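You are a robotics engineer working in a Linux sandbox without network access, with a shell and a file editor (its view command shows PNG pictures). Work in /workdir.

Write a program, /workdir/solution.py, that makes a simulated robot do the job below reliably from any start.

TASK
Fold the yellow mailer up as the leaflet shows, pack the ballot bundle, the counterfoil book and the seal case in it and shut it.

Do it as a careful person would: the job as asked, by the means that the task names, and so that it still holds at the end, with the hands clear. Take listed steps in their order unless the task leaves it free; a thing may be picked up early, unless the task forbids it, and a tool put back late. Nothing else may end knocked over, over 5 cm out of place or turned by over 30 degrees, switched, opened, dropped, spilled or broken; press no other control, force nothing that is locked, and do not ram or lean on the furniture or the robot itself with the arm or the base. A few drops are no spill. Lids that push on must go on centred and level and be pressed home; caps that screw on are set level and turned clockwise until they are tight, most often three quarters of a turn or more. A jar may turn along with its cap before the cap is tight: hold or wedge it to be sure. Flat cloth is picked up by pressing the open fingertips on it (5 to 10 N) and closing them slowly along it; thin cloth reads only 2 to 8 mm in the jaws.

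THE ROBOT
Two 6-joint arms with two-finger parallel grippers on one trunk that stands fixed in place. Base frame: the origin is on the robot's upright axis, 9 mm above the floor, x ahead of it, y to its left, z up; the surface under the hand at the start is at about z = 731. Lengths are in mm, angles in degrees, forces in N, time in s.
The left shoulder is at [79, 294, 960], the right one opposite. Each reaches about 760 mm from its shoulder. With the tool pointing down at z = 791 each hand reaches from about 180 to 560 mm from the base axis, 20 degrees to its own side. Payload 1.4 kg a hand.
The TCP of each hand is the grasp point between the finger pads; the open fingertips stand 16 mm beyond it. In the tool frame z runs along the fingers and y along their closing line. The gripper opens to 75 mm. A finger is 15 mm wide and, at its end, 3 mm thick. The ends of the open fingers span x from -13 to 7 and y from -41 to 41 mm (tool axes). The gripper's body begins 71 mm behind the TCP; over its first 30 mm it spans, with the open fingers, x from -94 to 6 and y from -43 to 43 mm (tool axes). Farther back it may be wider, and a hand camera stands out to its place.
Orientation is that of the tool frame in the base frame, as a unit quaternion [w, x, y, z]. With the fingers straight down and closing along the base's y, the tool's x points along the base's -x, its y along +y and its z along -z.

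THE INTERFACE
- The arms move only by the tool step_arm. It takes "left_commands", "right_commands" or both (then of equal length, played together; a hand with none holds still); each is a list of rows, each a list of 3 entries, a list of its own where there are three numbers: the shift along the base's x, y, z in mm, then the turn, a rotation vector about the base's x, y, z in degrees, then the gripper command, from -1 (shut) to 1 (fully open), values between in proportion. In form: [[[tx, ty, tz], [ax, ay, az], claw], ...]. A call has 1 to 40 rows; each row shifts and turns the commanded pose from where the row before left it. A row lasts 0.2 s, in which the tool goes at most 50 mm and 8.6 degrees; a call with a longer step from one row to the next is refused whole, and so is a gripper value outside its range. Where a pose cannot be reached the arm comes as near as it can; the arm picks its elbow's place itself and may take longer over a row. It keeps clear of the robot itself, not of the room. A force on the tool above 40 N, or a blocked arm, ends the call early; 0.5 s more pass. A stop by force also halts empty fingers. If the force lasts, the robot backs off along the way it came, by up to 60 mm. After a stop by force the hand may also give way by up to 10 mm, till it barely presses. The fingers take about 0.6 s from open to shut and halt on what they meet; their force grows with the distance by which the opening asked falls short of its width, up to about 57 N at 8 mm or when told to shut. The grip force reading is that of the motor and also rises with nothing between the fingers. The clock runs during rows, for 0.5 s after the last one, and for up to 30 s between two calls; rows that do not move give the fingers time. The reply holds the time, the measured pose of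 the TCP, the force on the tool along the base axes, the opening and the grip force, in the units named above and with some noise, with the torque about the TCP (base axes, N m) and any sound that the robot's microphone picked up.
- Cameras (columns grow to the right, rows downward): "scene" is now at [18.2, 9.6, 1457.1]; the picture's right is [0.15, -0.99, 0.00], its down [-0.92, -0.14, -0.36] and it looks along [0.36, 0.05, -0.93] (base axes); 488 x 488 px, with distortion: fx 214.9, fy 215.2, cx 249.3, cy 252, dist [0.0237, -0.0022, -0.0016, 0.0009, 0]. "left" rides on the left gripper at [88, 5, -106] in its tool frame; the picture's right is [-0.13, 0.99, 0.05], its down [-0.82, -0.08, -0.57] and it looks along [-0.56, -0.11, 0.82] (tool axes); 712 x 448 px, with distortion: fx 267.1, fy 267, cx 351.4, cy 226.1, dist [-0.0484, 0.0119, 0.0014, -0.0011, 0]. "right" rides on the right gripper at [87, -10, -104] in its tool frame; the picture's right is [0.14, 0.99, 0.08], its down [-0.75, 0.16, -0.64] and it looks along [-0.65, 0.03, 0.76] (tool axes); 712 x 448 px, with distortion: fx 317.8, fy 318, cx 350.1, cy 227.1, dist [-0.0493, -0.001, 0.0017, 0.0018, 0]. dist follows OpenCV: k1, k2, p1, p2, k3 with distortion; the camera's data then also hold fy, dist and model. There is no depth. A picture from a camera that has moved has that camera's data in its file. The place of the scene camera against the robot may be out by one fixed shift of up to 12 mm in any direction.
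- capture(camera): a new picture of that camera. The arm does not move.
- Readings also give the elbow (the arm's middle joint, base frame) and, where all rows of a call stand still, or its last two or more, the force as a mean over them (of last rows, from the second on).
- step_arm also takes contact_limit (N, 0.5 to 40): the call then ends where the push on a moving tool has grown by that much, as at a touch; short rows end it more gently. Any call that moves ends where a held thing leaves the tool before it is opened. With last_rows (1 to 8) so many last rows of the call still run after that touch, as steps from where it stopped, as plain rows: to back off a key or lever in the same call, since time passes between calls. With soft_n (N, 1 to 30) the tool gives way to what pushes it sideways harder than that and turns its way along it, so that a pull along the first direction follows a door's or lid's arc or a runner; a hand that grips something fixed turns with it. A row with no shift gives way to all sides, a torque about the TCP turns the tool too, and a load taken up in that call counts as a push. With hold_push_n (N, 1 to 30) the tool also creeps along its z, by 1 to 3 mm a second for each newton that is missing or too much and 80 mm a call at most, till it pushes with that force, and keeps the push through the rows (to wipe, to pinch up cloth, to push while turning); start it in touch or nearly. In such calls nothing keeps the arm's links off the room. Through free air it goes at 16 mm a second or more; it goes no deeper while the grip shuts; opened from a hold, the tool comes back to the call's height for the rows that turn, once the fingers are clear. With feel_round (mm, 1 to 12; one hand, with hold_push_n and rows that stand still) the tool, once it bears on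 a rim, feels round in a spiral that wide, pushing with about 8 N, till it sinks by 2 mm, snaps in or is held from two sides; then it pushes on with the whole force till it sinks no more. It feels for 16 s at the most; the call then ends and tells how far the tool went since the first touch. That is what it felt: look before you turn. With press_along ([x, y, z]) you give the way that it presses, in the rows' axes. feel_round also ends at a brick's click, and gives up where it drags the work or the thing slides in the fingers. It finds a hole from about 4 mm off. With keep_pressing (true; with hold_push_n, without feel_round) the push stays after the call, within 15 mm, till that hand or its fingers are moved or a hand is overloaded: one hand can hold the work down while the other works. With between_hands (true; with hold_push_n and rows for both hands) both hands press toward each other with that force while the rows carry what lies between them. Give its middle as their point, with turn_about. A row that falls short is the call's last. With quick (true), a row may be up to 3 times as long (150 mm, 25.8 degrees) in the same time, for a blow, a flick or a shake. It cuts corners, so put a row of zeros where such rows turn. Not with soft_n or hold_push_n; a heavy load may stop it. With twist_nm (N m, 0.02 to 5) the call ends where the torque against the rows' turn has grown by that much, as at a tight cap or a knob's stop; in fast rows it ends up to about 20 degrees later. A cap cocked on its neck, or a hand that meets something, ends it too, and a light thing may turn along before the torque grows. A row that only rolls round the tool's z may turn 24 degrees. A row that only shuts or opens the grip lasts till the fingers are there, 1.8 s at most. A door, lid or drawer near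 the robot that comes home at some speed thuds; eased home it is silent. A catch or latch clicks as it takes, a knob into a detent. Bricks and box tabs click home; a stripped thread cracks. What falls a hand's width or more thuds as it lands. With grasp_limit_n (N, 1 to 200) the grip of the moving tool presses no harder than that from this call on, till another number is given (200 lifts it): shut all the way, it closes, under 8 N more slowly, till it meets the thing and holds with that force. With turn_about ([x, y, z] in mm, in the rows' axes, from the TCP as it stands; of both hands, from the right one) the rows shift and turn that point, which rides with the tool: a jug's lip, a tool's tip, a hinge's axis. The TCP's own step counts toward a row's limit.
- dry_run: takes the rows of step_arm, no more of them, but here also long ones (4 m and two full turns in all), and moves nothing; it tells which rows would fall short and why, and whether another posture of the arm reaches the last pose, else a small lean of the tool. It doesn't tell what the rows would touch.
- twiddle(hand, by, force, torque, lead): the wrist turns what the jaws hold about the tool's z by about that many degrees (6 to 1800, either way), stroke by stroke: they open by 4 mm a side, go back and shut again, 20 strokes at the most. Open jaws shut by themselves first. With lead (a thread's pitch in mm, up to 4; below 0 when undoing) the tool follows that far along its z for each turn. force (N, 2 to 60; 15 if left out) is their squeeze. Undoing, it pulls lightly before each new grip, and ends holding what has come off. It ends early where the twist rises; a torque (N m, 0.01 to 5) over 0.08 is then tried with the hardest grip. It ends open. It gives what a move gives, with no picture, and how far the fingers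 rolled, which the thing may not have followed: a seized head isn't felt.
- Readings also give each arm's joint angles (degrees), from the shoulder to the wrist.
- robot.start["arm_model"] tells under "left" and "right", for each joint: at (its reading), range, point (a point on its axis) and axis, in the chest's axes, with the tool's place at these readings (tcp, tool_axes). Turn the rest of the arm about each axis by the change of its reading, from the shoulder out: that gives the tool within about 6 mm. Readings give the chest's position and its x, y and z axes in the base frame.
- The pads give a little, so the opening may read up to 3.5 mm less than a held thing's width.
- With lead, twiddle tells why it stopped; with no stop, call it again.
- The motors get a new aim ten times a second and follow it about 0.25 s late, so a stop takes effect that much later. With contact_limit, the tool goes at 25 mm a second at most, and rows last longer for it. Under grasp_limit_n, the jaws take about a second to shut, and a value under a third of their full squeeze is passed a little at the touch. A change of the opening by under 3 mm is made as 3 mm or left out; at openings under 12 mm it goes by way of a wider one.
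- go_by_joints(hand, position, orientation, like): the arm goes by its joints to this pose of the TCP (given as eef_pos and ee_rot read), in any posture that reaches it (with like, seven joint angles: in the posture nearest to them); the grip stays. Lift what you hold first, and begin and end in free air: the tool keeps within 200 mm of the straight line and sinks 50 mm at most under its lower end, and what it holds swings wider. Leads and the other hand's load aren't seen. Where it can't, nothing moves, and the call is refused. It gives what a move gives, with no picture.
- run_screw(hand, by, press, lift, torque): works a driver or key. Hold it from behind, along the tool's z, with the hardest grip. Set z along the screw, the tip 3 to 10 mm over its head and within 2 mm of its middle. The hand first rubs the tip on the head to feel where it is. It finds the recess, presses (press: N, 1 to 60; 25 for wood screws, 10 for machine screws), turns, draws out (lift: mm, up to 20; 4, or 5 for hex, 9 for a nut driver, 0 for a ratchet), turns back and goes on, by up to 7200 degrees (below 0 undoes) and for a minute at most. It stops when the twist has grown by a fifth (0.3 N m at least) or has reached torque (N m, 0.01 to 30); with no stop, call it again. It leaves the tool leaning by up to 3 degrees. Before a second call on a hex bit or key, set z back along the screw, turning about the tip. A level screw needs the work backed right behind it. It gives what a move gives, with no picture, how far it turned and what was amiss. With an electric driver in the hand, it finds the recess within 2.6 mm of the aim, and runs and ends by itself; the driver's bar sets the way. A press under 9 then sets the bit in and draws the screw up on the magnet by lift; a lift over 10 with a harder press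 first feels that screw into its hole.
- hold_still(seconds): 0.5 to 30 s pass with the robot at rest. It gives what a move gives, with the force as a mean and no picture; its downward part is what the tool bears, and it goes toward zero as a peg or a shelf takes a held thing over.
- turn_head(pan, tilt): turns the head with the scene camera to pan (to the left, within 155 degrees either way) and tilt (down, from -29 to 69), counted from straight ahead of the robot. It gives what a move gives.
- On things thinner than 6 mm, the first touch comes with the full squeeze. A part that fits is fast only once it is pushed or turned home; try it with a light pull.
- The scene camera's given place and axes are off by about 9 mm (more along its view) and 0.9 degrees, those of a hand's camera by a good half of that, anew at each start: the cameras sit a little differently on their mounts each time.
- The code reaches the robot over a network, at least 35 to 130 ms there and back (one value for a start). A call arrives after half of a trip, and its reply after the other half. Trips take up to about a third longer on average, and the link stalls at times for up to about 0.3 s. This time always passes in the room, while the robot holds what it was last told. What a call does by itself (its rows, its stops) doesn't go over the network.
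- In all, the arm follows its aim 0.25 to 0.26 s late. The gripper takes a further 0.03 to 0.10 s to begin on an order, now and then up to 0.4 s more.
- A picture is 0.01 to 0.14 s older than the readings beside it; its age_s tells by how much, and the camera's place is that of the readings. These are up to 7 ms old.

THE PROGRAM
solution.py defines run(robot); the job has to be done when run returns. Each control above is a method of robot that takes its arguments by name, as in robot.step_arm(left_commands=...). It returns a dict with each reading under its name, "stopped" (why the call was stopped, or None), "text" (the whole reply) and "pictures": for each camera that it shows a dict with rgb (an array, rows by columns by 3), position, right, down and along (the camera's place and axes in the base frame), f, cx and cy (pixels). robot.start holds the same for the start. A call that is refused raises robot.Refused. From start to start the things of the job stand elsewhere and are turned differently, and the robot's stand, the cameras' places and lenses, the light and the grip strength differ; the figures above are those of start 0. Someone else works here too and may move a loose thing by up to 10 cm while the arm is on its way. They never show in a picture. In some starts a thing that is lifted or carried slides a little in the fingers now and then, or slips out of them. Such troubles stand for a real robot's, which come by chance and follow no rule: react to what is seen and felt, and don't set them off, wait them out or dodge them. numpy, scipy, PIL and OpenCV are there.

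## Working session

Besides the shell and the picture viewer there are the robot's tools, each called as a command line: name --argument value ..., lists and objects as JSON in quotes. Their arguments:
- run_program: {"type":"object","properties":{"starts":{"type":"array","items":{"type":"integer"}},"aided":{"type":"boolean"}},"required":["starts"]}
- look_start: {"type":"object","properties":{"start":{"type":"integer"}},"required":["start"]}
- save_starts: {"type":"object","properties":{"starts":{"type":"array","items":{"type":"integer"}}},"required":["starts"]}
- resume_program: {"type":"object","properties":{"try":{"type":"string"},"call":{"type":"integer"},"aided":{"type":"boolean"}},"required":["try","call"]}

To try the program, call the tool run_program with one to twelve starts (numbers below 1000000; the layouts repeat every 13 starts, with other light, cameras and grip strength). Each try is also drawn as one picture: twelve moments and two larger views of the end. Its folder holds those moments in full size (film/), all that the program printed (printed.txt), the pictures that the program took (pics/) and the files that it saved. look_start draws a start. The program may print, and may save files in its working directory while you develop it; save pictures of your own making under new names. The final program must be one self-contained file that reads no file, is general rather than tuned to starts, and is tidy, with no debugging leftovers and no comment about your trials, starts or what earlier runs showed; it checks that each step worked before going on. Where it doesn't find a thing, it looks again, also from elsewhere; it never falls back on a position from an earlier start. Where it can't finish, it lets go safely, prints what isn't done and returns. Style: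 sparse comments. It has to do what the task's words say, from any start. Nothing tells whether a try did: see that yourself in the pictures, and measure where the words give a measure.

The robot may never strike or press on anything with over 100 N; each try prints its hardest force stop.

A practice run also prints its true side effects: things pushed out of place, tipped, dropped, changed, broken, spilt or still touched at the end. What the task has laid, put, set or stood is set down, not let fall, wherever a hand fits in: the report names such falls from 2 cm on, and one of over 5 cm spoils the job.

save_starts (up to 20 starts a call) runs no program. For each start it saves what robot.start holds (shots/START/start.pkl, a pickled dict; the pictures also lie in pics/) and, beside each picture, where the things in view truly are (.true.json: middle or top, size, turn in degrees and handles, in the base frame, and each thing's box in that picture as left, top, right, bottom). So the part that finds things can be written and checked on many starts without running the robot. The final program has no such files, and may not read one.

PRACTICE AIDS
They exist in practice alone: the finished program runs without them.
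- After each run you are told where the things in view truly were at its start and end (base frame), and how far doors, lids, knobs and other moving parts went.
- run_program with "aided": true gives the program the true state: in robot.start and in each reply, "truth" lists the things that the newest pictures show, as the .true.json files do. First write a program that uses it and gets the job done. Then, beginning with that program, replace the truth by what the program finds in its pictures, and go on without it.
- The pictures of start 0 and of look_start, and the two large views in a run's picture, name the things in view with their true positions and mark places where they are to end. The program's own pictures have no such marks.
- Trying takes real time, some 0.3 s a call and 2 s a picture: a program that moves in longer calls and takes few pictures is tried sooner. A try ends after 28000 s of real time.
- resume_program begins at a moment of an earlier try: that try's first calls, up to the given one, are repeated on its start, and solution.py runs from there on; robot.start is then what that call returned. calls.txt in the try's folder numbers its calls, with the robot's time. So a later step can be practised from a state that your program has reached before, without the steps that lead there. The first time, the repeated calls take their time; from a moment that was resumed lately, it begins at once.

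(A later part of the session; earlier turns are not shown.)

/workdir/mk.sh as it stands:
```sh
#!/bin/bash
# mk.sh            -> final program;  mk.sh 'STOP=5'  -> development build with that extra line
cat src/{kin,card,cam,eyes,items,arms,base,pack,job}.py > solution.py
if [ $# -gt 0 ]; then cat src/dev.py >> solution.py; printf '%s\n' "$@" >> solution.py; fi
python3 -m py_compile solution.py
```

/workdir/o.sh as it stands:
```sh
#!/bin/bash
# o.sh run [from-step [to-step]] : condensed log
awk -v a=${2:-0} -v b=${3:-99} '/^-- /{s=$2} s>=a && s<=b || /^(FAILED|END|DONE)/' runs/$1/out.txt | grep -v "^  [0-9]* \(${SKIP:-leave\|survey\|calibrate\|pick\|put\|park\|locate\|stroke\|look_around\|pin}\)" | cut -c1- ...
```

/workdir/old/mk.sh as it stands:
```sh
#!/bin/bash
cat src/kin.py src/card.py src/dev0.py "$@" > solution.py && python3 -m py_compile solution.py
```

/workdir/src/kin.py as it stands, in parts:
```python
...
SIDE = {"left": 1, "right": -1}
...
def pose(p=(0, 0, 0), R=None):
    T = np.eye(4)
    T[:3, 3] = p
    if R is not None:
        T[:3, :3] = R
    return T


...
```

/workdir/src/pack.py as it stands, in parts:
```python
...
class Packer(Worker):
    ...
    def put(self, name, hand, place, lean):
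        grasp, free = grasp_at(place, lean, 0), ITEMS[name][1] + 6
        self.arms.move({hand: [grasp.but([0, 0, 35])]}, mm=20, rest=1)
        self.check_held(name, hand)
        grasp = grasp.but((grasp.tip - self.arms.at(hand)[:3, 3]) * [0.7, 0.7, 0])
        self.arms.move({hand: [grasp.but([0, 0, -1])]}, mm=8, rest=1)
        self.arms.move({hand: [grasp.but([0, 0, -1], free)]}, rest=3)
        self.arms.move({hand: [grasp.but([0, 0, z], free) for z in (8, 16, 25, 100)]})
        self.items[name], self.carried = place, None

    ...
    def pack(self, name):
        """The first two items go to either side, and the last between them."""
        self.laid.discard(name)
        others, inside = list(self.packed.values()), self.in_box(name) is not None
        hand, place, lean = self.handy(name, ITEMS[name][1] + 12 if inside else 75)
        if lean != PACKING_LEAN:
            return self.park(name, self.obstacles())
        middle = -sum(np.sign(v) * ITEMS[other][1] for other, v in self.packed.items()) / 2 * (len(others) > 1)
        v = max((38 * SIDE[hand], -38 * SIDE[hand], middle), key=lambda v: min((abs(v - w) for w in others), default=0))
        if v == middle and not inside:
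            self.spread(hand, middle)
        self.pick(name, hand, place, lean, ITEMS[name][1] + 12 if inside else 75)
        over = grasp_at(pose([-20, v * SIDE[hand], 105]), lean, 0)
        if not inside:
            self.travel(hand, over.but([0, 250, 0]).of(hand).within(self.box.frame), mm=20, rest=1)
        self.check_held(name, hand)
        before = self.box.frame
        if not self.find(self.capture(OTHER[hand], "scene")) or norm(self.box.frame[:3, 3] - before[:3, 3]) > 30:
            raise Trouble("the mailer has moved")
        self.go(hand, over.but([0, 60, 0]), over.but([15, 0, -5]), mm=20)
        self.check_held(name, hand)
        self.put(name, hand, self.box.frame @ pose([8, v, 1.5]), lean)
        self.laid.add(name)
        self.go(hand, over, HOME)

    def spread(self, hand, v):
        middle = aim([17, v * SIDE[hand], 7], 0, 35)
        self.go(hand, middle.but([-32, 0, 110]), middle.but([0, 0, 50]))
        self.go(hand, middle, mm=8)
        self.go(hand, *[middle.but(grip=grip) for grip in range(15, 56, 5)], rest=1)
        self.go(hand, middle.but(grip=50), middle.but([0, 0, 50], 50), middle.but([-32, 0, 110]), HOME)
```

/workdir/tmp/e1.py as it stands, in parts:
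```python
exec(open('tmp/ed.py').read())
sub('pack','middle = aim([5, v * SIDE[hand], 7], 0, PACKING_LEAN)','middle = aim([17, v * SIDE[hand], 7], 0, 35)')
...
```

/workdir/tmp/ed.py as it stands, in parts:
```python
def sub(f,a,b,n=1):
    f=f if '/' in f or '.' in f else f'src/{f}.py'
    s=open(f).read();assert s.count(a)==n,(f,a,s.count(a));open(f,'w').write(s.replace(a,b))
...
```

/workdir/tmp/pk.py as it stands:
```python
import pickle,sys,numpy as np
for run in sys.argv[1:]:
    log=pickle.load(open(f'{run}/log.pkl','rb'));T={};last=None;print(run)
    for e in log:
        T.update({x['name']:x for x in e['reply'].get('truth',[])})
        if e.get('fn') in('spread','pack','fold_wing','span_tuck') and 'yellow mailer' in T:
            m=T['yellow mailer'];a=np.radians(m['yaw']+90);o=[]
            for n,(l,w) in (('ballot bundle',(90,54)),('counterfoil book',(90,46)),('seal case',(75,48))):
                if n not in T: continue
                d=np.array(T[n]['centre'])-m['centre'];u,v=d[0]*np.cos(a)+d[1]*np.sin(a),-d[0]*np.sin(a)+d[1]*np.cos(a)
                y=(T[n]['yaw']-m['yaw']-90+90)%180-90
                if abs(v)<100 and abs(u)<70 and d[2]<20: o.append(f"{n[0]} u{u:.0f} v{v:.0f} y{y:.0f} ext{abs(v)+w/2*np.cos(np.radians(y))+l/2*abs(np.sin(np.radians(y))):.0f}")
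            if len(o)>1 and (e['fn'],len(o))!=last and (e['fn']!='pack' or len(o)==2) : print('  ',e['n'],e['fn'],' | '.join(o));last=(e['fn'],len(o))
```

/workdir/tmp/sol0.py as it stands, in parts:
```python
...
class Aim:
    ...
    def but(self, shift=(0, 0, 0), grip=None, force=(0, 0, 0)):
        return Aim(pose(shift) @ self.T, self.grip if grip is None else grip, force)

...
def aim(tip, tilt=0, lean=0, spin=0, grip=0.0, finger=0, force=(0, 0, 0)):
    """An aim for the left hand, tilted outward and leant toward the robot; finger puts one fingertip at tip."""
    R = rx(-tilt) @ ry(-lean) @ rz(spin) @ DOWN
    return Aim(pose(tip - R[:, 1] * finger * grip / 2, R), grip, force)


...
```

```bash
cd /workdir && python3 - <<'E'
exec(open('tmp/ed.py').read())
sub('pack','ITEMS[name][1] + 6','ITEMS[name][1] + 4')
sub('pack','pose([8, v, 1.5])','pose([3, v, 1.5])')
sub('pack','aim([17, v * SIDE[hand], 7], 0, 35)','aim([12, v * SIDE[hand], 7], 0, 35)')
sub('pack','middle.but([-32, 0, 110])','middle.but([-27, 0, 110])',2)
sub('pack','range(15, 56, 5)','range(16, 52, 5)')
sub('pack','middle.but(grip=50), middle.but([0, 0, 50], 50)','middle.but(grip=45), middle.but([0, 0, 50], 45)')
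E
cat tmp/ed.py; python3 tmp/pk.py runs/088_start*; cat src/items.py | head -30; ./o.sh 088_start27 15 15 | head -30; SKIP=xx ./o.sh 088_start27 15 15 | grep put
```

```text
def sub(f,a,b,n=1):
    f=f if '/' in f or '.' in f else f'src/{f}.py'
    s=open(f).read();assert s.count(a)==n,(f,a,s.count(a));open(f,'w').write(s.replace(a,b))
def cut(f,a,b,new):
    s=open(f'src/{f}.py').read();i=s.index(a);j=s.index(b,i) if b else len(s);open(f'src/{f}.py','w').write(s[:i]+new+s[j:])
runs/088_start27
   349 pack b u12 v37 y-2 ext65 | c u19 v-39 y-1 ext63
   358 spread b u12 v37 y-2 ext65 | c u19 v-39 y-1 ext63
   368 pack b u15 v51 y-7 ext83 | c u17 v-60 y8 ext89
   387 fold_wing b u14 v52 y-7 ext84 | c u18 v-61 y9 ext91 | s u7 v-5 y1 ext30
   447 span_tuck b u15 v52 y-7 ext84 | c u17 v-61 y8 ext90 | s u7 v-5 y1 ext30
runs/088_start28
   401 pack b u10 v40 y-1 ext68 | c u12 v-38 y0 ext61
   410 spread b u10 v40 y-1 ext68 | c u12 v-38 y0 ext61
   420 pack b u14 v58 y-8 ext91 | c u16 v-56 y8 ext85
   439 fold_wing b u13 v57 y-8 ext90 | c u16 v-59 y8 ext88 | s u10 v-5 y-1 ext30
   499 span_tuck b u14 v57 y-7 ext89 | c u17 v-58 y8 ext87 | s u12 v-5 y-1 ext30
runs/088_start30
   389 pack b u11 v36 y-1 ext64 | c u19 v-39 y-2 ext64
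   398 spread b u11 v36 y-1 ext64 | c u19 v-39 y-2 ext64
   408 pack b u14 v55 y-7 ext87 | c u18 v-57 y6 ext85
   427 fold_wing b u14 v55 y-7 ext87 | c u17 v-60 y7 ext88 | s u11 v-6 y1 ext31
   501 span_tuck b u13 v56 y-7 ext88 | c u16 v-59 y7 ext87 | s u10 v-4 y1 ext29
runs/088_start42
   353 pack b u14 v39 y0 ext66 | c u15 v-36 y1 ext60
   362 spread b u14 v39 y0 ext66 | c u15 v-36 y1 ext60
   372 pack b u16 v62 y-7 ext94 | c u17 v-51 y7 ext80
   391 fold_wing b u17 v62 y-7 ext94 | c u17 v-51 y6 ext79 | s u13 v0 y2 ext25
   451 span_tuck b u16 v62 y-7 ext94 | c u17 v-51 y6 ext79 | s u13 v0 y3 ext26
runs/088_start44
   384 pack b u11 v38 y-1 ext65 | c u14 v-39 y-2 ext64
   393 spread b u11 v38 y-1 ext65 | c u14 v-39 y-2 ext64
   403 pack b u14 v53 y-7 ext85 | c u16 v-58 y7 ext86
   422 fold_wing b u14 v54 y-7 ext86 | c u18 v-58 y8 ext87 | s u6 v-4 y1 ext29
   467 span_tuck b u14 v54 y-7 ext86 | c u17 v-58 y8 ext87 | s u5 v-4 y1 ext29
runs/088_start61
   533 pack b u5 v37 y0 ext64 | c u11 v-38 y0 ext61
   542 spread b u5 v37 y0 ext64 | c u11 v-38 y0 ext61
   552 pack b u9 v54 y-6 ext86 | c u15 v-61 y2 ext86
   571 fold_wing b u9 v55 y-6 ext87 | c u14 v-61 y2 ext86 | s u9 v-4 y-1 ext29
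   631 span_tuck b u9 v55 y-6 ext87 | c u15 v-61 y2 ext86 | s u9 v-4 y0 ext28


ITEMS = {"ballot bundle": vec(90, 54), "counterfoil book": vec(90, 46), "seal case": vec(75, 48)}


def from_above(view, height):
    """The logarithm of a view's colours on the table's grid, and the cells that it sees."""
    points = np.dstack([GRID, np.full(GRID.shape[:2], height)])
    ahead = (points - view.eye) @ view.T[:3, 2] > 20
    return np.log(view.sample(view.project(points)) + 12), view.sees(points) & ahead


def distance(cells):
    return CELL * ndimage.distance_transform_edt(~cells) if cells.any() else np.full(cells.shape, 1e3)


def hull(cells):
    return cover([cv2.convexHull(GRID[cells].astype(np.float32))[:, 0]] if cells.any() else [])


def map_table(view, frame, angles):
    """The cells of the table top, and those of large pale things on it, such as the leaflet."""
    colour, seen = from_above(view, frame[2, 3])
    colour, mailer = cv2.GaussianBlur(colour, (0, 0), 1.2), distance(shadow(frame, angles))
    around = seen & (abs(mailer - 40) < 20) & (GRID[..., 0] > frame[0, 3])
    tint = colour - np.median(colour[around], 0)
    even = seen & (norm(np.dstack(np.gradient(colour, axis=(0, 1)))) < 0.04)
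    even &= (np.ptp(tint, axis=-1) < 0.16) & (abs(tint.mean(-1) + 0.15) < 0.5)
    patches = ndimage.label(ndimage.binary_opening(ndimage.median_filter(even, 3), iterations=3))[0]
    top = hull(np.isin(patches, patches[around]) & (patches > 0))
-- 15 pack the seal case
 * 354 spot scene seal case False [498 -421 138] err [2 1 1]
 * 356 spot scene seal case True [497 -421 138] err [1 1 1]
 * 357 spot scene seal case True [497 -421 138] err [1 1 1]
  358 spread r[5 4 57]e[-2 1 -3]F[0 0 0]g0 box[1 -1 0] 
  359 spread r[5 4 7]e[-1 0 0]F[0 0 1]g0 box[1 -1 0] 
  360 spread r[5 4 7]e[0 2 0]F[-1 0 2]g54 box[2 0 0] 
  361 spread r[-68 254 136]e[1 0 0]F[-2 0 0]g0 box[2 0 0] 
 * 363 spot right seal case True [497 -422 138] err [2 -1 1]
  368 pack r[-23 254 110]e[0 0 2]F[-1 0 0]g48 box[2 0 0] 
 * 370 see 0.99 [415 6 1] box[0 -1 0]
  371 pack r[-8 4 105]e[0 0 -2]F[-1 3 0]g48 box[0 -1 0] 
  376 pack r[-68 255 136]e[1 1 -2]F[-1 -1 0]g8 box[1 0 0] 
 * 380 see 0.99 [415 7 1] box[1 -1 0]
 * 380 spot scene seal case True [426 -7 6] err [3 -8 5]
== 15 call 381 t=718
DONE
END f=89 b=91 lid=91 tuck=89 lfe=90 lbe=90 lo=90 lt=86 li=93 lw=94 rfe=90 rbe=90 ro=90 rt=89 ri=90 rw=94 wall 1317
  372 put r[5 4 42]e[-2 0 -2]F[0 0 1]g48 box[0 -1 0] 
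  373 put r[7 4 6]e[-1 0 1]F[-1 1 3]g48 box[0 -1 0] 
  374 put r[7 4 6]e[0 1 1]F[0 1 1]g54 box[1 0 0] 
  375 put r[7 4 106]e[3 -1 2]F[-1 0 -1]g54 box[1 0 0] 
```

```bash
cd /workdir && grep -n "DOWN" src/kin.py | head -3; sed -n '/^def bulk/,/^def /p' src/kin.py | head -40; cat fake.py | head -90
```

```text
12:DOWN = np.diag([-1.0, 1.0, -1.0])
134:    return mirrored(links(q)[-1] @ pose(TCP_REF, DOWN), side)
142:    M = rz(-turn) @ T[:3, :3] @ DOWN
def bulk(q, side, opening):
    """Balls (centre, radius) that fill the gripper, and those that fill the rest of the arm."""
    gripper = [(x, y, -85, 33) for x in (-20, -70) for y in (-25, 25)]
    for z, out, radius, xs in ((12, 2, 6, (0,)), (3, 4, 7, (1, -9)), (-7, 6, 9, (0, -14)), (-19, 8, 11, (-2, -16, -30)),
                               (-35, 11, 15, (-4, -26, -48)), (-56, 14, 22, (-8, -44, -80))):
        gripper += [(x, s * (opening / 2 + out), z, radius) for x in xs for s in (1, -1)]
    wrist = [(-44, 0, z, 38) for z in range(-240, -100, 30)] + [(-90, 0, -166, 42), (95, 0, -118, 30)]
    balls = np.array(gripper + wrist + [(x, 0, -117, 15) for x in (10, 30, 50, 70)], float)
    balls[:, :3] = apply(forward(q, side), balls[:, :3])
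    joints = [apply(T, at) * [1, side, 1] for T, at in zip(links(q), JOINT_AT)]
    arm = [(*p, 68) for a, b in zip(joints[1:3], joints[2:4]) for p in np.linspace(a, b, 7)]
    return balls[:len(gripper)], np.vstack([balls[len(gripper):], arm])
# offline check of solution.py: reach, self-collision and table clearance with an ideal robot
import sys,pickle,numpy as np
from scipy.spatial import cKDTree
exec(open('solution.py').read())
def edges(lo,hi,n=7):
    P=[];c=np.array([lo,hi],float)
    for ax in range(3):
        for i in(0,1):
            for j in(0,1):
                p=np.zeros((n,3));p[:,ax]=np.linspace(c[0,ax],c[1,ax],n);p[:,(ax+1)%3]=c[i,(ax+1)%3];p[:,(ax+2)%3]=c[j,(ax+2)%3];P.append(p)
    return np.vstack(P)
def cloud(p):
    bx0,bx1,by,bz0,bz1,fy,fx,fz,cx0,cx1,cy,cz0,cz1,mr,mz,ty=p
    P=[edges([bx0,-by,bz0],[bx1,by,bz1]),edges([cx0,-cy,cz0],[cx1,cy,cz1],4),edges([-44-mr,-mr,-101],[-44+mr,mr,mz]),np.linspace([0,0,-110],[88,0,-110],6)]
    for s in(1,-1): P+=[np.linspace([3,s*ty,16],[6,s*fy,fz],8),np.linspace([-7,s*ty,16],[fx,s*fy,fz],8),np.linspace([6,s*fy,fz],[fx,s*fy,fz],6)]
    return np.vstack(P)
CL=cloud([-104,6,54,-63,-117,76,-95,-59,63,104,22,-99,-138,28,-225,45]);TREE=cKDTree(CL)
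REAL=np.vstack([edges([-94,-45,-71],[6,45,-101]),edges([65,-22,-90],[105,22,-130])])
def plate(T):
    P=apply(T,CL);dx=P[:,0]-152;dz=np.maximum(800-P[:,2],P[:,2]-850)
    return (np.hypot(np.maximum(dx,0),np.maximum(dz,0))+np.minimum(np.maximum(dx,dz),0)).min()
def hands(A,B): return TREE.query(apply(inv(A)@B,CL))[0].min()-5

exec(open('tmp/clear.py').read())
import builtins,inspect
class Rob:
    Refused=ValueError;start=pickle.load(open('shots/0/start.pkl','rb'))
def check(y0,only=None,dx=0,card=False,yaw=None,z=741.5,lim=6):
    job=Job(Rob());A=job.arms;out={};st=dict(busy=(),name='')
    job.station=lambda x:pose([x+dx,y0,z],rz(y0/15 if yaw is None else yaw))
    def slide(x): job.box.frame=job.station(x);job.go(BOTH,HOME)
    job.slide=slide;job.centre=lambda *a:0;job.glance=lambda *a,**k:0;job.survey=lambda *a,**k:job.go(BOTH,HOME);job.miss=lambda h:vec(0,0,6)*(job.here(h).tip[2]<-5)
    A.take_stock=lambda *h:0;A.opening=lambda h:9 if abs(job.here(h).tip[1])>90 else 3
    def move(paths,mm=30,deg=6,rest=0,**k):
        f=next(f for f in inspect.stack(0)[1:] if f.function not in('go','braced','travel','step'));S=A.rows(paths,mm,deg,0);W={};A.clicks=2
        def note(k,v,lim):
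            if v<lim: W[k]=min(W.get(k,99),round(v))
        for i in range(1,len(next(iter(S.values())))):
            for h in S:
                a=A.aim[h]=S[h][i];T=a.T@pose(-TIP);q,m=a.joints(h);j=np.minimum(q-LIMITS[:,0],LIMITS[:,1]-q)
                note(h[0]+(f' q{j.argmin()+1}' if j.min()<=m else ' reach'),m,lim);note(h[0]+' plate',plate(T),lim+12);note(h[0]+' table',apply(T,REAL)[:,2].min()-z+1.5,5)
                if card:
                    for c,d in clearance(inv(job.box.frame)@a.T,a.grip,job.box.fold,[n for n in NAMES if any(hangs_on(n,b) for b in st['busy'])],6).items():
                        flat=abs(folded(np.eye(4),job.box.fold)[NAMES.index(c.split('/')[1])][2,2])>.999
                        if not((flat or A.aim[h].grip==0 and ('front' in c or 'outer' in c or 'inner' in c)) and c.startswith(('tip','finger'))): note(h[0]+' '+c,d,6)
            note('hands',hands(*[a.T@pose(-TIP) for a in A.aim.values()]),25)
            B=[bulk(a.joints(h)[0],SIDE[h],a.grip)[1] for h,a in A.aim.items()]
            note('arms',(norm(B[0][:,None,:3]-B[1][:,:3])-B[0][:,None,3]-B[1][:,3]).min()+20,10)
        if W and f.function!='slide':
            o=out.setdefault(st['name']+'/'+f.function+f':{f.lineno-f.frame.f_code.co_firstlineno}',{})
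            for k,v in W.items(): o[k]=min(o.get(k,99),v)
    A.move=move;A.at=lambda h:A.aim[h].T
    ears=lambda h,a:{h+' back ear':a,h+' front ear':a};side=lambda h:{h+' '+k:90 for k in('outer','top','inner','back ear','front ear')}
    for name,args,after,extra in (('lift_wing',(),{'left wing':21},{}),('crease_front',(),{'front':21,'back':0},{}),('raise_front',(),{'front':83,'left front ear':-36,'right front ear':-36},{}),('crease_back',(),{'back':29},{}),('raise_back',(),{'back':82,'left back ear':-13,'right back ear':-13},{}),
        ('fold_ears',('right',),ears('right',93),{}),('fold_ears',('left',),ears('left',93),{}),('first_side',(),side('left'),dict(front=90,back=90)),('second_side',(),side('right'),{}),('spread',('left',0),{},{}),
        ('fold_wing',('left',),{'left wing':93},{}),('fold_wing',('right',),{'right wing':93},{}),('crease_tuck',(),{'tuck':41},{}),('shut',(),{'lid':90},{})):
        st.update(name=name+''.join(str(a)[0] for a in args),busy=list(after))
        if name=='spread': slide(410)
        if not only or name in only: getattr(job,name)(*args);job.go(BOTH,HOME)
        job.box.fold.update(after,**extra)
    for k,v in out.items(): builtins.print(y0,k,v)
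if __name__=='__main__': exec(sys.argv[1])
```

```bash
cd /workdir && ./mk.sh && python3 fake.py 'check(0,("spread",),0,card=True)' | head; sed -n '/def follow/,$p' src/eyes.py
```

```text
    def follow(self, views, creases=()):
        """Updates the pose, measures these creases anew and tells how well the result fits."""
        steady = ~CARRIES[[CREASES.index(crease) for crease in creases]].any(0)
        self.fit(views, (25, 15, 8, 5), panels=steady)
        for crease in (name for name, fixed in zip(NAMES, steady) if not fixed and name not in self.fast):
            angle = max(np.arange(-45, 150 if crease == "tuck" else 126, 3.0), key=lambda a: self.support(views, crease, a))
            if crease in creases or self.support(views, crease, angle) > max(self.support(views, crease, self.fold[crease]), 0) + 8:
                self.fold[crease] = angle
        self.fit(views, (10, 6, 4, 3, 3), creases)
        return np.mean([self.agreement(view) for view in views])

    def search(self, view):
        """Finds the mailer anywhere on the table, folded as it was last seen."""
        points = np.dstack([GRID, np.full(GRID.shape[:2], self.frame[2, 3])])
        rgb = view.sample(view.project(points))
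        yellow = np.clip(np.minimum(rgb[..., 0], rgb[..., 1]) - rgb[..., 2], 0, None)
        best = -np.inf
        for turn in range(-180, 180, 5):
            frame = pose([*np.clip(self.frame[:2, 3], [400, -300], [600, 300]), self.frame[2, 3]], rz(turn))
            shape = shadow(frame, self.fold, view.eye).astype(np.float32)
            shape -= cv2.GaussianBlur(shape, (0, 0), 6)
            row, column = cell_of(frame[:3, 3]).tolist()
            match = cv2.filter2D(yellow, -1, shape / norm(shape.ravel()), anchor=(column, row),
                                 borderType=cv2.BORDER_CONSTANT)
            if match.max() > best:
                best, found = match.max(), pose(points.reshape(-1, 3)[match.argmax()], rz(turn))
        self.frame = found
```

```bash
cd /workdir && ./mk.sh 'ONCE=3'
```

```text
(no output)
```

run_program --starts '[71,73,74,75,76,77]' --aided true

```text
start 71: the program ran to its end; ended at 95 s after 60 calls; force stops 0; side effects: none; picture: runs/091_start71/film.png
truly, at the start (base frame, mm): yellow mailer middle [305.0, -95.0, 733.0], turned -77.0 degrees; ballot bundle middle [440.0, 167.0, 740.0], turned -73.0 degrees; yellow mailer inside top [309.0, -94.0, 735.0], turned -77.0 degrees; counterfoil book middle [233.0, 263.0, 740.0], turned -50.0 degrees; seal case middle [394.0, -409.0, 740.0], turned -104.0 degrees; yellow mailer right outer wall middle [337.0, -236.0, 733.0], turned to -0.0 degrees (shut 90.0, open 0.0); yellow mailer left back ear middle [374.0, 59.0, 733.0], turned to 0.0 degrees (shut 90.0, open 0.0); yellow mailer left outer wall middle [273.0, 47.0, 733.0], turned to 0.0 degrees (shut 90.0, open 0.0); yellow mailer left wall top middle [264.0, 85.0, 733.0], turned to 0.0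 degrees (shut 90.0, open 0.0); yellow mailer right wall top middle [346.0, -275.0, 733.0], turned to 0.0 degrees (shut 90.0, open 0.0); yellow mailer left inner wall middle [256.0, 124.0, 733.0], turned to 0.0 degrees (shut 90.0, open 0.0); yellow mailer right back ear middle [434.0, -204.0, 733.0], turned to 0.0 degrees (shut 90.0, open 0.0); yellow mailer right inner wall middle [354.0, -313.0, 733.0], turned to 0.0 degrees (shut 90.0, open 0.0); yellow mailer right front ear middle [236.0, -249.0, 733.0], turned to -0.0 degrees (shut 90.0, open 0.0); yellow mailer back wall middle [406.0, -72.0, 733.0], turned to -0.0 degrees (shut 90.0, open 0.0); yellow mailer left lid wing middle [478.0, 72.0, 733.0], turned to 0.0 degrees (shut 90.0, open 0.0)
truly, at the end (base frame, mm): yellow mailer middle [305.0, -95.0, 733.0], turned -77.0 degrees; ballot bundle middle [440.0, 167.0, 740.0], turned -73.0 degrees; yellow mailer inside top [309.0, -94.0, 735.0], turned -77.0 degrees; counterfoil book middle [233.0, 263.0, 740.0], turned -50.0 degrees; seal case middle [394.0, -409.0, 740.0], turned -104.0 degrees; yellow mailer right front ear middle [236.0, -249.0, 733.0], turned to -0.0 degrees (shut 90.0, open 0.0); yellow mailer right outer wall middle [337.0, -236.0, 733.0], turned to -0.0 degrees (shut 90.0, open 0.0); yellow mailer right wall top middle [346.0, -275.0, 733.0], turned to 0.0 degrees (shut 90.0, open 0.0); yellow mailer right inner wall middle [354.0, -313.0, 733.0], turned to 0.0 degrees (shut 90.0, open 0.0); yellow mailer front wall middle [205.0, -117.0, 733.0], turned to 0.0 degrees (shut 90.0, open 0.0); yellow mailer right back ear middle [434.0, -204.0, 733.0], turned to 0.0 degrees (shut 90.0, open 0.0); yellow mailer left inner wall middle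 [256.0, 124.0, 733.0], turned to 0.0 degrees (shut 90.0, open 0.0); yellow mailer left wall top middle [264.0, 85.0, 733.0], turned to 0.0 degrees (shut 90.0, open 0.0); yellow mailer back wall middle [406.0, -72.0, 733.0], turned to -0.0 degrees (shut 90.0, open 0.0); yellow mailer left back ear middle [374.0, 59.0, 733.0], turned to 0.0 degrees (shut 90.0, open 0.0); yellow mailer left outer wall middle [273.0, 47.0, 733.0], turned to 0.0 degrees (shut 90.0, open 0.0)
truly, parts that move: yellow mailer right outer wall turns from 90 (shut) to 0 (open) degrees: -0 at the start, -0 to -0 on the way, -0 at the end; yellow mailer left back ear turns from 90 (shut) to 0 (open) degrees: 0 at the start, 0 to 0 on the way, 0 at the end; yellow mailer left outer wall turns from 90 (shut) to 0 (open) degrees: 0 at the start, 0 to 0 on the way, 0 at the end; yellow mailer left wall top turns from 90 (shut) to 0 (open) degrees: 0 at the start, 0 to 0 on the way, 0 at the end; yellow mailer right wall top turns from 90 (shut) to 0 (open) degrees: 0 at the start, 0 to 0 on the way, 0 at the end; yellow mailer left inner wall turns from 90 (shut) to 0 (open) degrees: 0 at the start, 0 to 0 on the way, 0 at the end; yellow mailer right back ear turns from 90 (shut) to 0 (open) degrees: 0 at the start, 0 to 0 on the way, 0 at the end; yellow mailer right inner wall turns from 90 (shut) to 0 (open) degrees: 0 at the start, 0 to 0 on the way, 0 at the end

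start 73: the program ran to its end; ended at 154 s after 89 calls; force stops 0; side effects: none; picture: runs/091_start73/film.png
truly, at the start (base frame, mm): yellow mailer middle [413.0, 3.0, 741.0], turned -59.0 degrees; ballot bundle middle [379.0, -323.0, 748.0], turned -178.0 degrees; yellow mailer inside top [416.0, 5.0, 743.0], turned -59.0 degrees; counterfoil book middle [446.0, 327.0, 748.0], turned 106.0 degrees; yellow mailer left wall top middle [317.0, 161.0, 741.0], turned to 0.0 degrees (shut 90.0, open 0.0); yellow mailer left outer wall middle [338.0, 127.0, 741.0], turned to 0.0 degrees (shut 90.0, open 0.0); yellow mailer left inner wall middle [297.0, 195.0, 741.0], turned to 0.0 degrees (shut 90.0, open 0.0); yellow mailer left back ear middle [430.0, 171.0, 741.0], turned to 0.0 degrees (shut 90.0, open 0.0); yellow mailer front wall middle [325.0, -50.0, 741.0], turned to 0.0 degrees (shut 90.0, open 0.0); yellow mailer left front ear middle [256.0, 66.0, 741.0], turned to -0.0 degrees (shut 90.0, open 0.0); yellow mailer left lid wing middle [524.0, 215.0, 741.0], turned to 0.0 degrees (shut 90.0, open 0.0); yellow mailer back wall middle [501.0, 56.0, 741.0], turned to -0.0 degrees (shut 90.0, open 0.0); yellow mailer right front ear middle [396.0, -165.0, 741.0], turned to -0.0 degrees (shut 90.0, open 0.0); yellow mailer lid middle [588.0, 108.0, 741.0], turned to 0.0 degrees (shut 90.0, open 0.0); yellow mailer right outer wall middle [488.0, -121.0, 741.0], turned to 0.0 degrees (shut 90.0, open 0.0); yellow mailer right wall top middle [509.0, -155.0, 741.0], turned to 0.0 degrees (shut 90.0, open 0.0)
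truly, at the end (base frame, mm): yellow mailer middle [413.0, 3.0, 741.0], turned -59.0 degrees; ballot bundle middle [379.0, -323.0, 748.0], turned -178.0 degrees; yellow mailer inside top [416.0, 5.0, 743.0], turned -59.0 degrees; counterfoil book middle [534.0, 366.0, 748.0], turned -170.0 degrees; seal case middle [749.0, 333.0, 748.0], turned 163.0 degrees; yellow mailer left inner wall middle [297.0, 195.0, 741.0], turned to 0.0 degrees (shut 90.0, open 0.0); yellow mailer left wall top middle [317.0, 161.0, 741.0], turned to 0.0 degrees (shut 90.0, open 0.0); yellow mailer right front ear middle [396.0, -165.0, 741.0], turned to -0.0 degrees (shut 90.0, open 0.0); yellow mailer left back ear middle [430.0, 171.0, 741.0], turned to 0.0 degrees (shut 90.0, open 0.0); yellow mailer left outer wall middle [338.0, 127.0, 741.0], turned to 0.0 degrees (shut 90.0, open 0.0); yellow mailer left lid wing middle [524.0, 215.0, 741.0], turned to 0.0 degrees (shut 90.0, open 0.0); yellow mailer right wall top middle [509.0, -155.0, 741.0], turned to 0.0 degrees (shut 90.0, open 0.0); yellow mailer right inner wall middle [529.0, -189.0, 741.0], turned to 0.0 degrees (shut 90.0, open 0.0); yellow mailer right outer wall middle [488.0, -121.0, 741.0], turned to 0.0 degrees (shut 90.0, open 0.0); yellow mailer front wall middle [325.0, -50.0, 741.0], turned to 0.0 degrees (shut 90.0, open 0.0); yellow mailer left front ear middle [256.0, 66.0, 741.0], turned to -0.0 degrees (shut 90.0, open 0.0)
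truly, parts that move: yellow mailer left wall top turns from 90 (shut) to 0 (open) degrees: 0 at the start, 0 to 0 on the way, 0 at the end; yellow mailer left outer wall turns from 90 (shut) to 0 (open) degrees: 0 at the start, 0 to 0 on the way, 0 at the end; yellow mailer left inner wall turns from 90 (shut) to 0 (open) degrees: 0 at the start, 0 to 0 on the way, 0 at the end; yellow mailer left back ear turns from 90 (shut) to 0 (open) degrees: 0 at the start, 0 to 0 on the way, 0 at the end; yellow mailer front wall turns from 90 (shut) to 0 (open) degrees: 0 at the start, 0 to 0 on the way, 0 at the end; yellow mailer left front ear turns from 90 (shut) to 0 (open) degrees: -0 at the start, -0 to -0 on the way, -0 at the end; yellow mailer left lid wing turns from 90 (shut) to 0 (open) degrees: 0 at the start, 0 to 0 on the way, 0 at the end; yellow mailer back wall turns from 90 (shut) to 0 (open) degrees: -0 at the start, -0 to -0 on the way, -0 at the end

start 74: the program ran to its end; ended at 1195 s after 630 calls; force stops 1, the hardest at 40 N; side effects: none; picture: runs/091_start74/film.png
truly, at the start (base frame, mm): yellow mailer middle [422.0, -108.0, 739.0], turned 27.0 degrees; ballot bundle middle [462.0, 487.0, 746.0], turned -72.0 degrees; yellow mailer inside top [420.0, -105.0, 741.0], turned 27.0 degrees; counterfoil book middle [482.0, -340.0, 746.0], turned -23.0 degrees; seal case middle [609.0, 348.0, 746.0], turned -116.0 degrees; yellow mailer left back ear middle [255.0, -77.0, 739.0], turned to 0.0 degrees (shut 90.0, open 0.0); yellow mailer back wall middle [376.0, -16.0, 739.0], turned to -0.0 degrees (shut 90.0, open 0.0); yellow mailer left outer wall middle [292.0, -173.0, 739.0], turned to -0.0 degrees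 (shut 90.0, open 0.0); yellow mailer left wall top middle [256.0, -191.0, 739.0], turned to 0.0 degrees (shut 90.0, open 0.0); yellow mailer left lid wing middle [219.0, 20.0, 739.0], turned to 0.0 degrees (shut 90.0, open 0.0); yellow mailer lid middle [330.0, 75.0, 739.0], turned to -0.0 degrees (shut 90.0, open 0.0); yellow mailer left inner wall middle [221.0, -208.0, 739.0], turned to 0.0 degrees (shut 90.0, open 0.0); yellow mailer left front ear middle [346.0, -259.0, 739.0], turned to -0.0 degrees (shut 90.0, open 0.0); yellow mailer front wall middle [468.0, -200.0, 739.0], turned to 0.0 degrees (shut 90.0, open 0.0); yellow mailer right back ear middle [497.0, 43.0, 739.0], turned to 0.0 degrees (shut 90.0, open 0.0); yellow mailer right outer wall middle [551.0, -43.0, 739.0], turned to 0.0 degrees (shut 90.0, open 0.0)
truly, at the end (base frame, mm): yellow mailer middle [413.0, -4.0, 739.0], turned -87.0 degrees; yellow mailer left wall top middle [407.0, 101.0, 813.0], turned to 81.4 degrees (shut 90.0, open 0.0); yellow mailer right wall top middle [419.0, -109.0, 813.0], turned to 84.4 degrees (shut 90.0, open 0.0); yellow mailer right front ear middle [382.0, -111.0, 775.0], turned to 89.6 degrees (shut 90.0, open 0.0); yellow mailer left front ear middle [370.0, 99.0, 775.0], turned to 89.6 degrees (shut 90.0, open 0.0); yellow mailer left outer wall middle [407.0, 104.0, 776.0], turned to 89.7 degrees (shut 90.0, open 0.0); yellow mailer right outer wall middle [419.0, -112.0, 776.0], turned to 89.7 degrees (shut 90.0, open 0.0); yellow mailer left inner wall middle [407.0, 97.0, 777.0], turned to 98.0 degrees (shut 90.0, open 0.0); yellow mailer right inner wall middle [418.0, -105.0, 777.0], turned to 95.0 degrees (shut 90.0, open 0.0); yellow mailer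 right lid wing middle [419.0, -99.0, 782.0], turned to 92.6 degrees (shut 90.0, open 0.0); yellow mailer front wall middle [346.0, -8.0, 776.0], turned to 89.3 degrees (shut 90.0, open 0.0); yellow mailer tuck flap middle [349.0, -7.0, 775.0], turned to 88.7 degrees (shut 90.0, open 0.0); yellow mailer lid middle [413.0, -4.0, 810.0], turned to 91.0 degrees (shut 90.0, open 0.0); yellow mailer back wall middle [478.0, 0.0, 776.0], turned to 91.0 degrees (shut 90.0, open 0.0)
truly, parts that move: yellow mailer left back ear turns from 90 (shut) to 0 (open) degrees: 0 at the start, -29.4 to 154.3 on the way, 89.9 at the end; yellow mailer back wall turns from 90 (shut) to 0 (open) degrees: -0 at the start, -1 to 149.4 on the way, 91 at the end; yellow mailer left outer wall turns from 90 (shut) to 0 (open) degrees: -0 at the start, -0 to 90.4 on the way, 89.7 at the end; yellow mailer left wall top turns from 90 (shut) to 0 (open) degrees: 0 at the start, -0.1 to 82.8 on the way, 81.4 at the end; yellow mailer left lid wing turns from 90 (shut) to 0 (open) degrees: 0 at the start, 0 to 170.4 on the way, 93.3 at the end; yellow mailer lid turns from 90 (shut) to 0 (open) degrees: -0 at the start, -14.6 to 91 on the way, 91 at the end; yellow mailer left inner wall turns from 90 (shut) to 0 (open) degrees: 0 at the start, 0 to 112.8 on the way, 98 at the end; yellow mailer left front ear turns from 90 (shut) to 0 (open) degrees: -0 at the start, -70.2 to 172 on the way, 89.6 at the end

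start 75: the program ran to its end; ended at 1143 s after 598 calls; force stops 0; side effects: none; picture: runs/091_start75/film.png
truly, at the start (base frame, mm): yellow mailer middle [423.0, 75.0, 732.0], turned 138.0 degrees; ballot bundle middle [579.0, 318.0, 739.0], turned 157.0 degrees; yellow mailer inside top [420.0, 72.0, 734.0], turned 138.0 degrees; counterfoil book middle [425.0, -389.0, 739.0], turned -175.0 degrees; seal case middle [436.0, 375.0, 739.0], turned 131.0 degrees; yellow mailer lid middle [285.0, -77.0, 732.0], turned to -0.0 degrees (shut 90.0, open 0.0); yellow mailer right lid wing middle [193.0, 6.0, 732.0], turned to 0.0 degrees (shut 90.0, open 0.0); yellow mailer back wall middle [353.0, -2.0, 732.0], turned to -0.0 degrees (shut 90.0, open 0.0); yellow mailer right back ear middle [254.0, 90.0, 732.0], turned to 0.0 degrees (shut 90.0, open 0.0); yellow mailer tuck flap middle [220.0, -150.0, 732.0], turned to -0.0 degrees (shut 90.0, open 0.0); yellow mailer left lid wing middle [377.0, -161.0, 732.0], turned to 0.0 degrees (shut 90.0, open 0.0); yellow mailer left back ear middle [455.0, -92.0, 732.0], turned to 0.0 degrees (shut 90.0, open 0.0); yellow mailer right outer wall middle [315.0, 172.0, 732.0], turned to -0.0 degrees (shut 90.0, open 0.0); yellow mailer right wall top middle [285.0, 199.0, 732.0], turned to 0.0 degrees (shut 90.0, open 0.0); yellow mailer right inner wall middle [256.0, 225.0, 732.0], turned to 0.0 degrees (shut 90.0, open 0.0); yellow mailer left outer wall middle [530.0, -23.0, 732.0], turned to -0.0 degrees (shut 90.0, open 0.0)
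truly, at the end (base frame, mm): yellow mailer middle [408.0, -5.0, 732.0], turned -86.0 degrees; ballot bundle middle [409.0, 61.0, 742.0], turned -178.0 degrees; counterfoil book middle [425.0, -60.0, 742.0], turned -171.0 degrees; seal case middle [411.0, -8.0, 742.0], turned -178.0 degrees; yellow mailer right wall top middle [415.0, -110.0, 805.0], turned to 89.6 degrees (shut 90.0, open 0.0); yellow mailer left wall top middle [400.0, 100.0, 806.0], turned to 82.0 degrees (shut 90.0, open 0.0); yellow mailer right front ear middle [378.0, -112.0, 768.0], turned to 89.6 degrees (shut 90.0, open 0.0); yellow mailer right lid wing middle [409.0, -101.0, 795.0], turned to 93.1 degrees (shut 90.0, open 0.0); yellow mailer left lid wing middle [396.0, 90.0, 795.0], turned to 93.5 degrees (shut 90.0, open 0.0); yellow mailer left front ear middle [364.0, 98.0, 768.0], turned to 89.6 degrees (shut 90.0, open 0.0); yellow mailer right outer wall middle [415.0, -113.0, 769.0], turned to 89.6 degrees (shut 90.0, open 0.0); yellow mailer left outer wall middle [400.0, 103.0, 769.0], turned to 89.7 degrees (shut 90.0, open 0.0); yellow mailer left inner wall middle [401.0, 96.0, 770.0], turned to 97.4 degrees (shut 90.0, open 0.0); yellow mailer tuck flap middle [346.0, -9.0, 804.0], turned to 101.2 degrees (shut 90.0, open 0.0); yellow mailer lid middle [410.0, -5.0, 821.0], turned to 74.7 degrees (shut 90.0, open 0.0); yellow mailer front wall middle [341.0, -9.0, 769.0], turned to 89.4 degrees (shut 90.0, open 0.0)
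truly, parts that move: yellow mailer lid turns from 90 (shut) to 0 (open) degrees: -0 at the start, -14.5 to 81.6 on the way, 74.7 at the end; yellow mailer right lid wing turns from 90 (shut) to 0 (open) degrees: 0 at the start, 0 to 169.4 on the way, 93.1 at the end; yellow mailer back wall turns from 90 (shut) to 0 (open) degrees: -0 at the start, -0.8 to 149.7 on the way, 91 at the end; yellow mailer right back ear turns from 90 (shut) to 0 (open) degrees: 0 at the start, -30.5 to 172 on the way, 89.6 at the end; yellow mailer tuck flap turns from 90 (shut) to 0 (open) degrees: -0 at the start, -2 to 140.6 on the way, 101.2 at the end; yellow mailer left lid wing turns from 90 (shut) to 0 (open) degrees: 0 at the start, 0 to 170.8 on the way, 93.5 at the end; yellow mailer left back ear turns from 90 (shut) to 0 (open) degrees: 0 at the start, -30.5 to 157.2 on the way, 89.6 at the end; yellow mailer right outer wall turns from 90 (shut) to 0 (open) degrees: -0 at the start, -0 to 90.4 on the way, 89.6 at the end

start 76: the program ran to its end; ended at 1027 s after 536 calls; force stops 0; side effects: none; picture: runs/091_start76/film.png
truly, at the start (base frame, mm): yellow mailer middle [418.0, 143.0, 741.0], turned -169.0 degrees; ballot bundle middle [547.0, 353.0, 748.0], turned -20.0 degrees; yellow mailer inside top [419.0, 139.0, 743.0], turned -169.0 degrees; counterfoil book middle [367.0, -268.0, 748.0], turned -141.0 degrees; seal case middle [372.0, 339.0, 748.0], turned 107.0 degrees; yellow mailer right back ear middle [305.0, 18.0, 741.0], turned to 0.0 degrees (shut 90.0, open 0.0); yellow mailer right lid wing middle [335.0, -82.0, 741.0], turned to 0.0 degrees (shut 90.0, open 0.0); yellow mailer right wall top middle [237.0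, 108.0, 741.0], turned to 0.0 degrees (shut 90.0, open 0.0); yellow mailer right outer wall middle [276.0, 115.0, 741.0], turned to -0.0 degrees (shut 90.0, open 0.0); yellow mailer right inner wall middle [198.0, 100.0, 741.0], turned to 0.0 degrees (shut 90.0, open 0.0); yellow mailer back wall middle [438.0, 42.0, 741.0], turned to -0.0 degrees (shut 90.0, open 0.0); yellow mailer lid middle [457.0, -57.0, 741.0], turned to 0.0 degrees (shut 90.0, open 0.0); yellow mailer tuck flap middle [476.0, -153.0, 741.0], turned to -0.0 degrees (shut 90.0, open 0.0); yellow mailer right front ear middle [266.0, 217.0, 741.0], turned to -0.0 degrees (shut 90.0, open 0.0); yellow mailer front wall middle [398.0, 244.0, 741.0], turned to 0.0 degrees (shut 90.0, open 0.0); yellow mailer left lid wing middle [580.0, -34.0, 741.0], turned to 0.0 degrees (shut 90.0, open 0.0)
truly, at the end (base frame, mm): yellow mailer middle [415.0, -1.0, 741.0], turned -88.0 degrees; yellow mailer left wall top middle [411.0, 104.0, 815.0], turned to 81.0 degrees (shut 90.0, open 0.0); yellow mailer right wall top middle [419.0, -107.0, 814.0], turned to 88.6 degrees (shut 90.0, open 0.0); yellow mailer right front ear middle [382.0, -108.0, 777.0], turned to 89.6 degrees (shut 90.0, open 0.0); yellow mailer left front ear middle [375.0, 102.0, 777.0], turned to 89.6 degrees (shut 90.0, open 0.0); yellow mailer left outer wall middle [411.0, 107.0, 778.0], turned to 89.7 degrees (shut 90.0, open 0.0); yellow mailer right outer wall middle [419.0, -110.0, 778.0], turned to 89.6 degrees (shut 90.0, open 0.0); yellow mailer left inner wall middle [412.0, 100.0, 779.0], turned to 98.4 degrees (shut 90.0, open 0.0); yellow mailer right inner wall middle [419.0, -103.0, 778.0], turned to 90.8 degrees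 (shut 90.0, open 0.0); yellow mailer right lid wing middle [419.0, -96.0, 784.0], turned to 95.1 degrees (shut 90.0, open 0.0); yellow mailer lid middle [416.0, -1.0, 812.0], turned to 91.1 degrees (shut 90.0, open 0.0); yellow mailer front wall middle [348.0, -4.0, 778.0], turned to 89.3 degrees (shut 90.0, open 0.0); yellow mailer tuck flap middle [351.0, -4.0, 777.0], turned to 88.5 degrees (shut 90.0, open 0.0); leaflet middle [717.0, -430.0, 872.0], turned -89.0 degrees
truly, parts that move: yellow mailer right back ear turns from 90 (shut) to 0 (open) degrees: 0 at the start, -29.1 to 165.7 on the way, 89.6 at the end; yellow mailer right lid wing turns from 90 (shut) to 0 (open) degrees: 0 at the start, -0.1 to 172 on the way, 95.1 at the end; yellow mailer right wall top turns from 90 (shut) to 0 (open) degrees: 0 at the start, -0.3 to 96.6 on the way, 88.6 at the end; yellow mailer right outer wall turns from 90 (shut) to 0 (open) degrees: -0 at the start, -0 to 90.3 on the way, 89.6 at the end; yellow mailer right inner wall turns from 90 (shut) to 0 (open) degrees: 0 at the start, 0 to 107.9 on the way, 90.8 at the end; yellow mailer back wall turns from 90 (shut) to 0 (open) degrees: -0 at the start, -0.9 to 149.4 on the way, 90.9 at the end; yellow mailer lid turns from 90 (shut) to 0 (open) degrees: 0 at the start, -14.5 to 91.2 on the way, 91.1 at the end; yellow mailer tuck flap turns from 90 (shut) to 0 (open) degrees: -0 at the start, -1.4 to 114.9 on the way, 88.5 at the end

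start 77: the program ran to its end; ended at 1179 s after 630 calls; force stops 0; side effects: none; picture: runs/091_start77/film.png
truly, at the start (base frame, mm): yellow mailer middle [477.0, 59.0, 742.0], turned -179.0 degrees; ballot bundle middle [525.0, -356.0, 748.0], turned -140.0 degrees; yellow mailer inside top [477.0, 55.0, 743.0], turned -179.0 degrees; counterfoil book middle [527.0, 286.0, 748.0], turned 53.0 degrees; seal case middle [451.0, 454.0, 748.0], turned -140.0 degrees; yellow mailer right front ear middle [341.0, 160.0, 742.0], turned to -0.0 degrees (shut 90.0, open 0.0); yellow mailer right back ear middle [343.0, -44.0, 742.0], turned to 0.0 degrees (shut 90.0, open 0.0); yellow mailer right lid wing middle [355.0, -147.0, 742.0], turned to 0.0 degrees (shut 90.0, open 0.0); yellow mailer front wall middle [476.0, 162.0, 742.0], turned to 0.0 degrees (shut 90.0, open 0.0); yellow mailer right outer wall middle [332.0, 58.0, 742.0], turned to -0.0 degrees (shut 90.0, open 0.0); yellow mailer right wall top middle [292.0, 57.0, 742.0], turned to 0.0 degrees (shut 90.0, open 0.0); yellow mailer lid middle [479.0, -145.0, 742.0], turned to 0.0 degrees (shut 90.0, open 0.0); yellow mailer right inner wall middle [253.0, 57.0, 742.0], turned to 0.0 degrees (shut 90.0, open 0.0); yellow mailer back wall middle [478.0, -44.0, 742.0], turned to -0.0 degrees (shut 90.0, open 0.0); yellow mailer tuck flap middle [481.0, -243.0, 742.0], turned to -0.0 degrees (shut 90.0, open 0.0); yellow mailer left front ear middle [611.0, 163.0, 742.0], turned to -0.0 degrees (shut 90.0, open 0.0)
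truly, at the end (base frame, mm): yellow mailer middle [404.0, -2.0, 742.0], turned -85.0 degrees; yellow mailer left wall top middle [394.0, 103.0, 815.0], turned to 88.5 degrees (shut 90.0, open 0.0); yellow mailer right wall top middle [413.0, -107.0, 815.0], turned to 88.4 degrees (shut 90.0, open 0.0); yellow mailer right front ear middle [377.0, -110.0, 777.0], turned to 89.6 degrees (shut 90.0, open 0.0); yellow mailer left front ear middle [358.0, 100.0, 777.0], turned to 89.6 degrees (shut 90.0, open 0.0); yellow mailer left outer wall middle [394.0, 106.0, 778.0], turned to 89.6 degrees (shut 90.0, open 0.0); yellow mailer right outer wall middle [413.0, -110.0, 778.0], turned to 89.6 degrees (shut 90.0, open 0.0); yellow mailer left inner wall middle [395.0, 99.0, 779.0], turned to 90.9 degrees (shut 90.0, open 0.0); yellow mailer right inner wall middle [413.0, -103.0, 779.0], turned to 91.0 degrees (shut 90.0, open 0.0); yellow mailer right lid wing middle [413.0, -97.0, 785.0], turned to 92.8 degrees (shut 90.0, open 0.0); yellow mailer left lid wing middle [396.0, 93.0, 785.0], turned to 93.1 degrees (shut 90.0, open 0.0); yellow mailer front wall middle [337.0, -8.0, 778.0], turned to 89.3 degrees (shut 90.0, open 0.0); yellow mailer tuck flap middle [340.0, -8.0, 777.0], turned to 88.7 degrees (shut 90.0, open 0.0); yellow mailer lid middle [404.0, -2.0, 812.0], turned to 91.0 degrees (shut 90.0, open 0.0); yellow mailer back wall middle [469.0, 4.0, 778.0], turned to 91.0 degrees (shut 90.0, open 0.0)
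truly, parts that move: yellow mailer right front ear turns from 90 (shut) to 0 (open) degrees: -0 at the start, -73.7 to 171.9 on the way, 89.6 at the end; yellow mailer right back ear turns from 90 (shut) to 0 (open) degrees: 0 at the start, -30.3 to 166.6 on the way, 89.6 at the end; yellow mailer right lid wing turns from 90 (shut) to 0 (open) degrees: 0 at the start, -0.2 to 169.6 on the way, 92.8 at the end; yellow mailer front wall turns from 90 (shut) to 0 (open) degrees: 0 at the start, 0 to 160.1 on the way, 89.3 at the end; yellow mailer right outer wall turns from 90 (shut) to 0 (open) degrees: -0 at the start, -0.1 to 90.3 on the way, 89.6 at the end; yellow mailer right wall top turns from 90 (shut) to 0 (open) degrees: 0 at the start, -0.3 to 94.6 on the way, 88.4 at the end; yellow mailer lid turns from 90 (shut) to 0 (open) degrees: 0 at the start, -14.8 to 91 on the way, 91 at the end; yellow mailer right inner wall turns from 90 (shut) to 0 (open) degrees: 0 at the start, 0 to 109.8 on the way, 91 at the end
```

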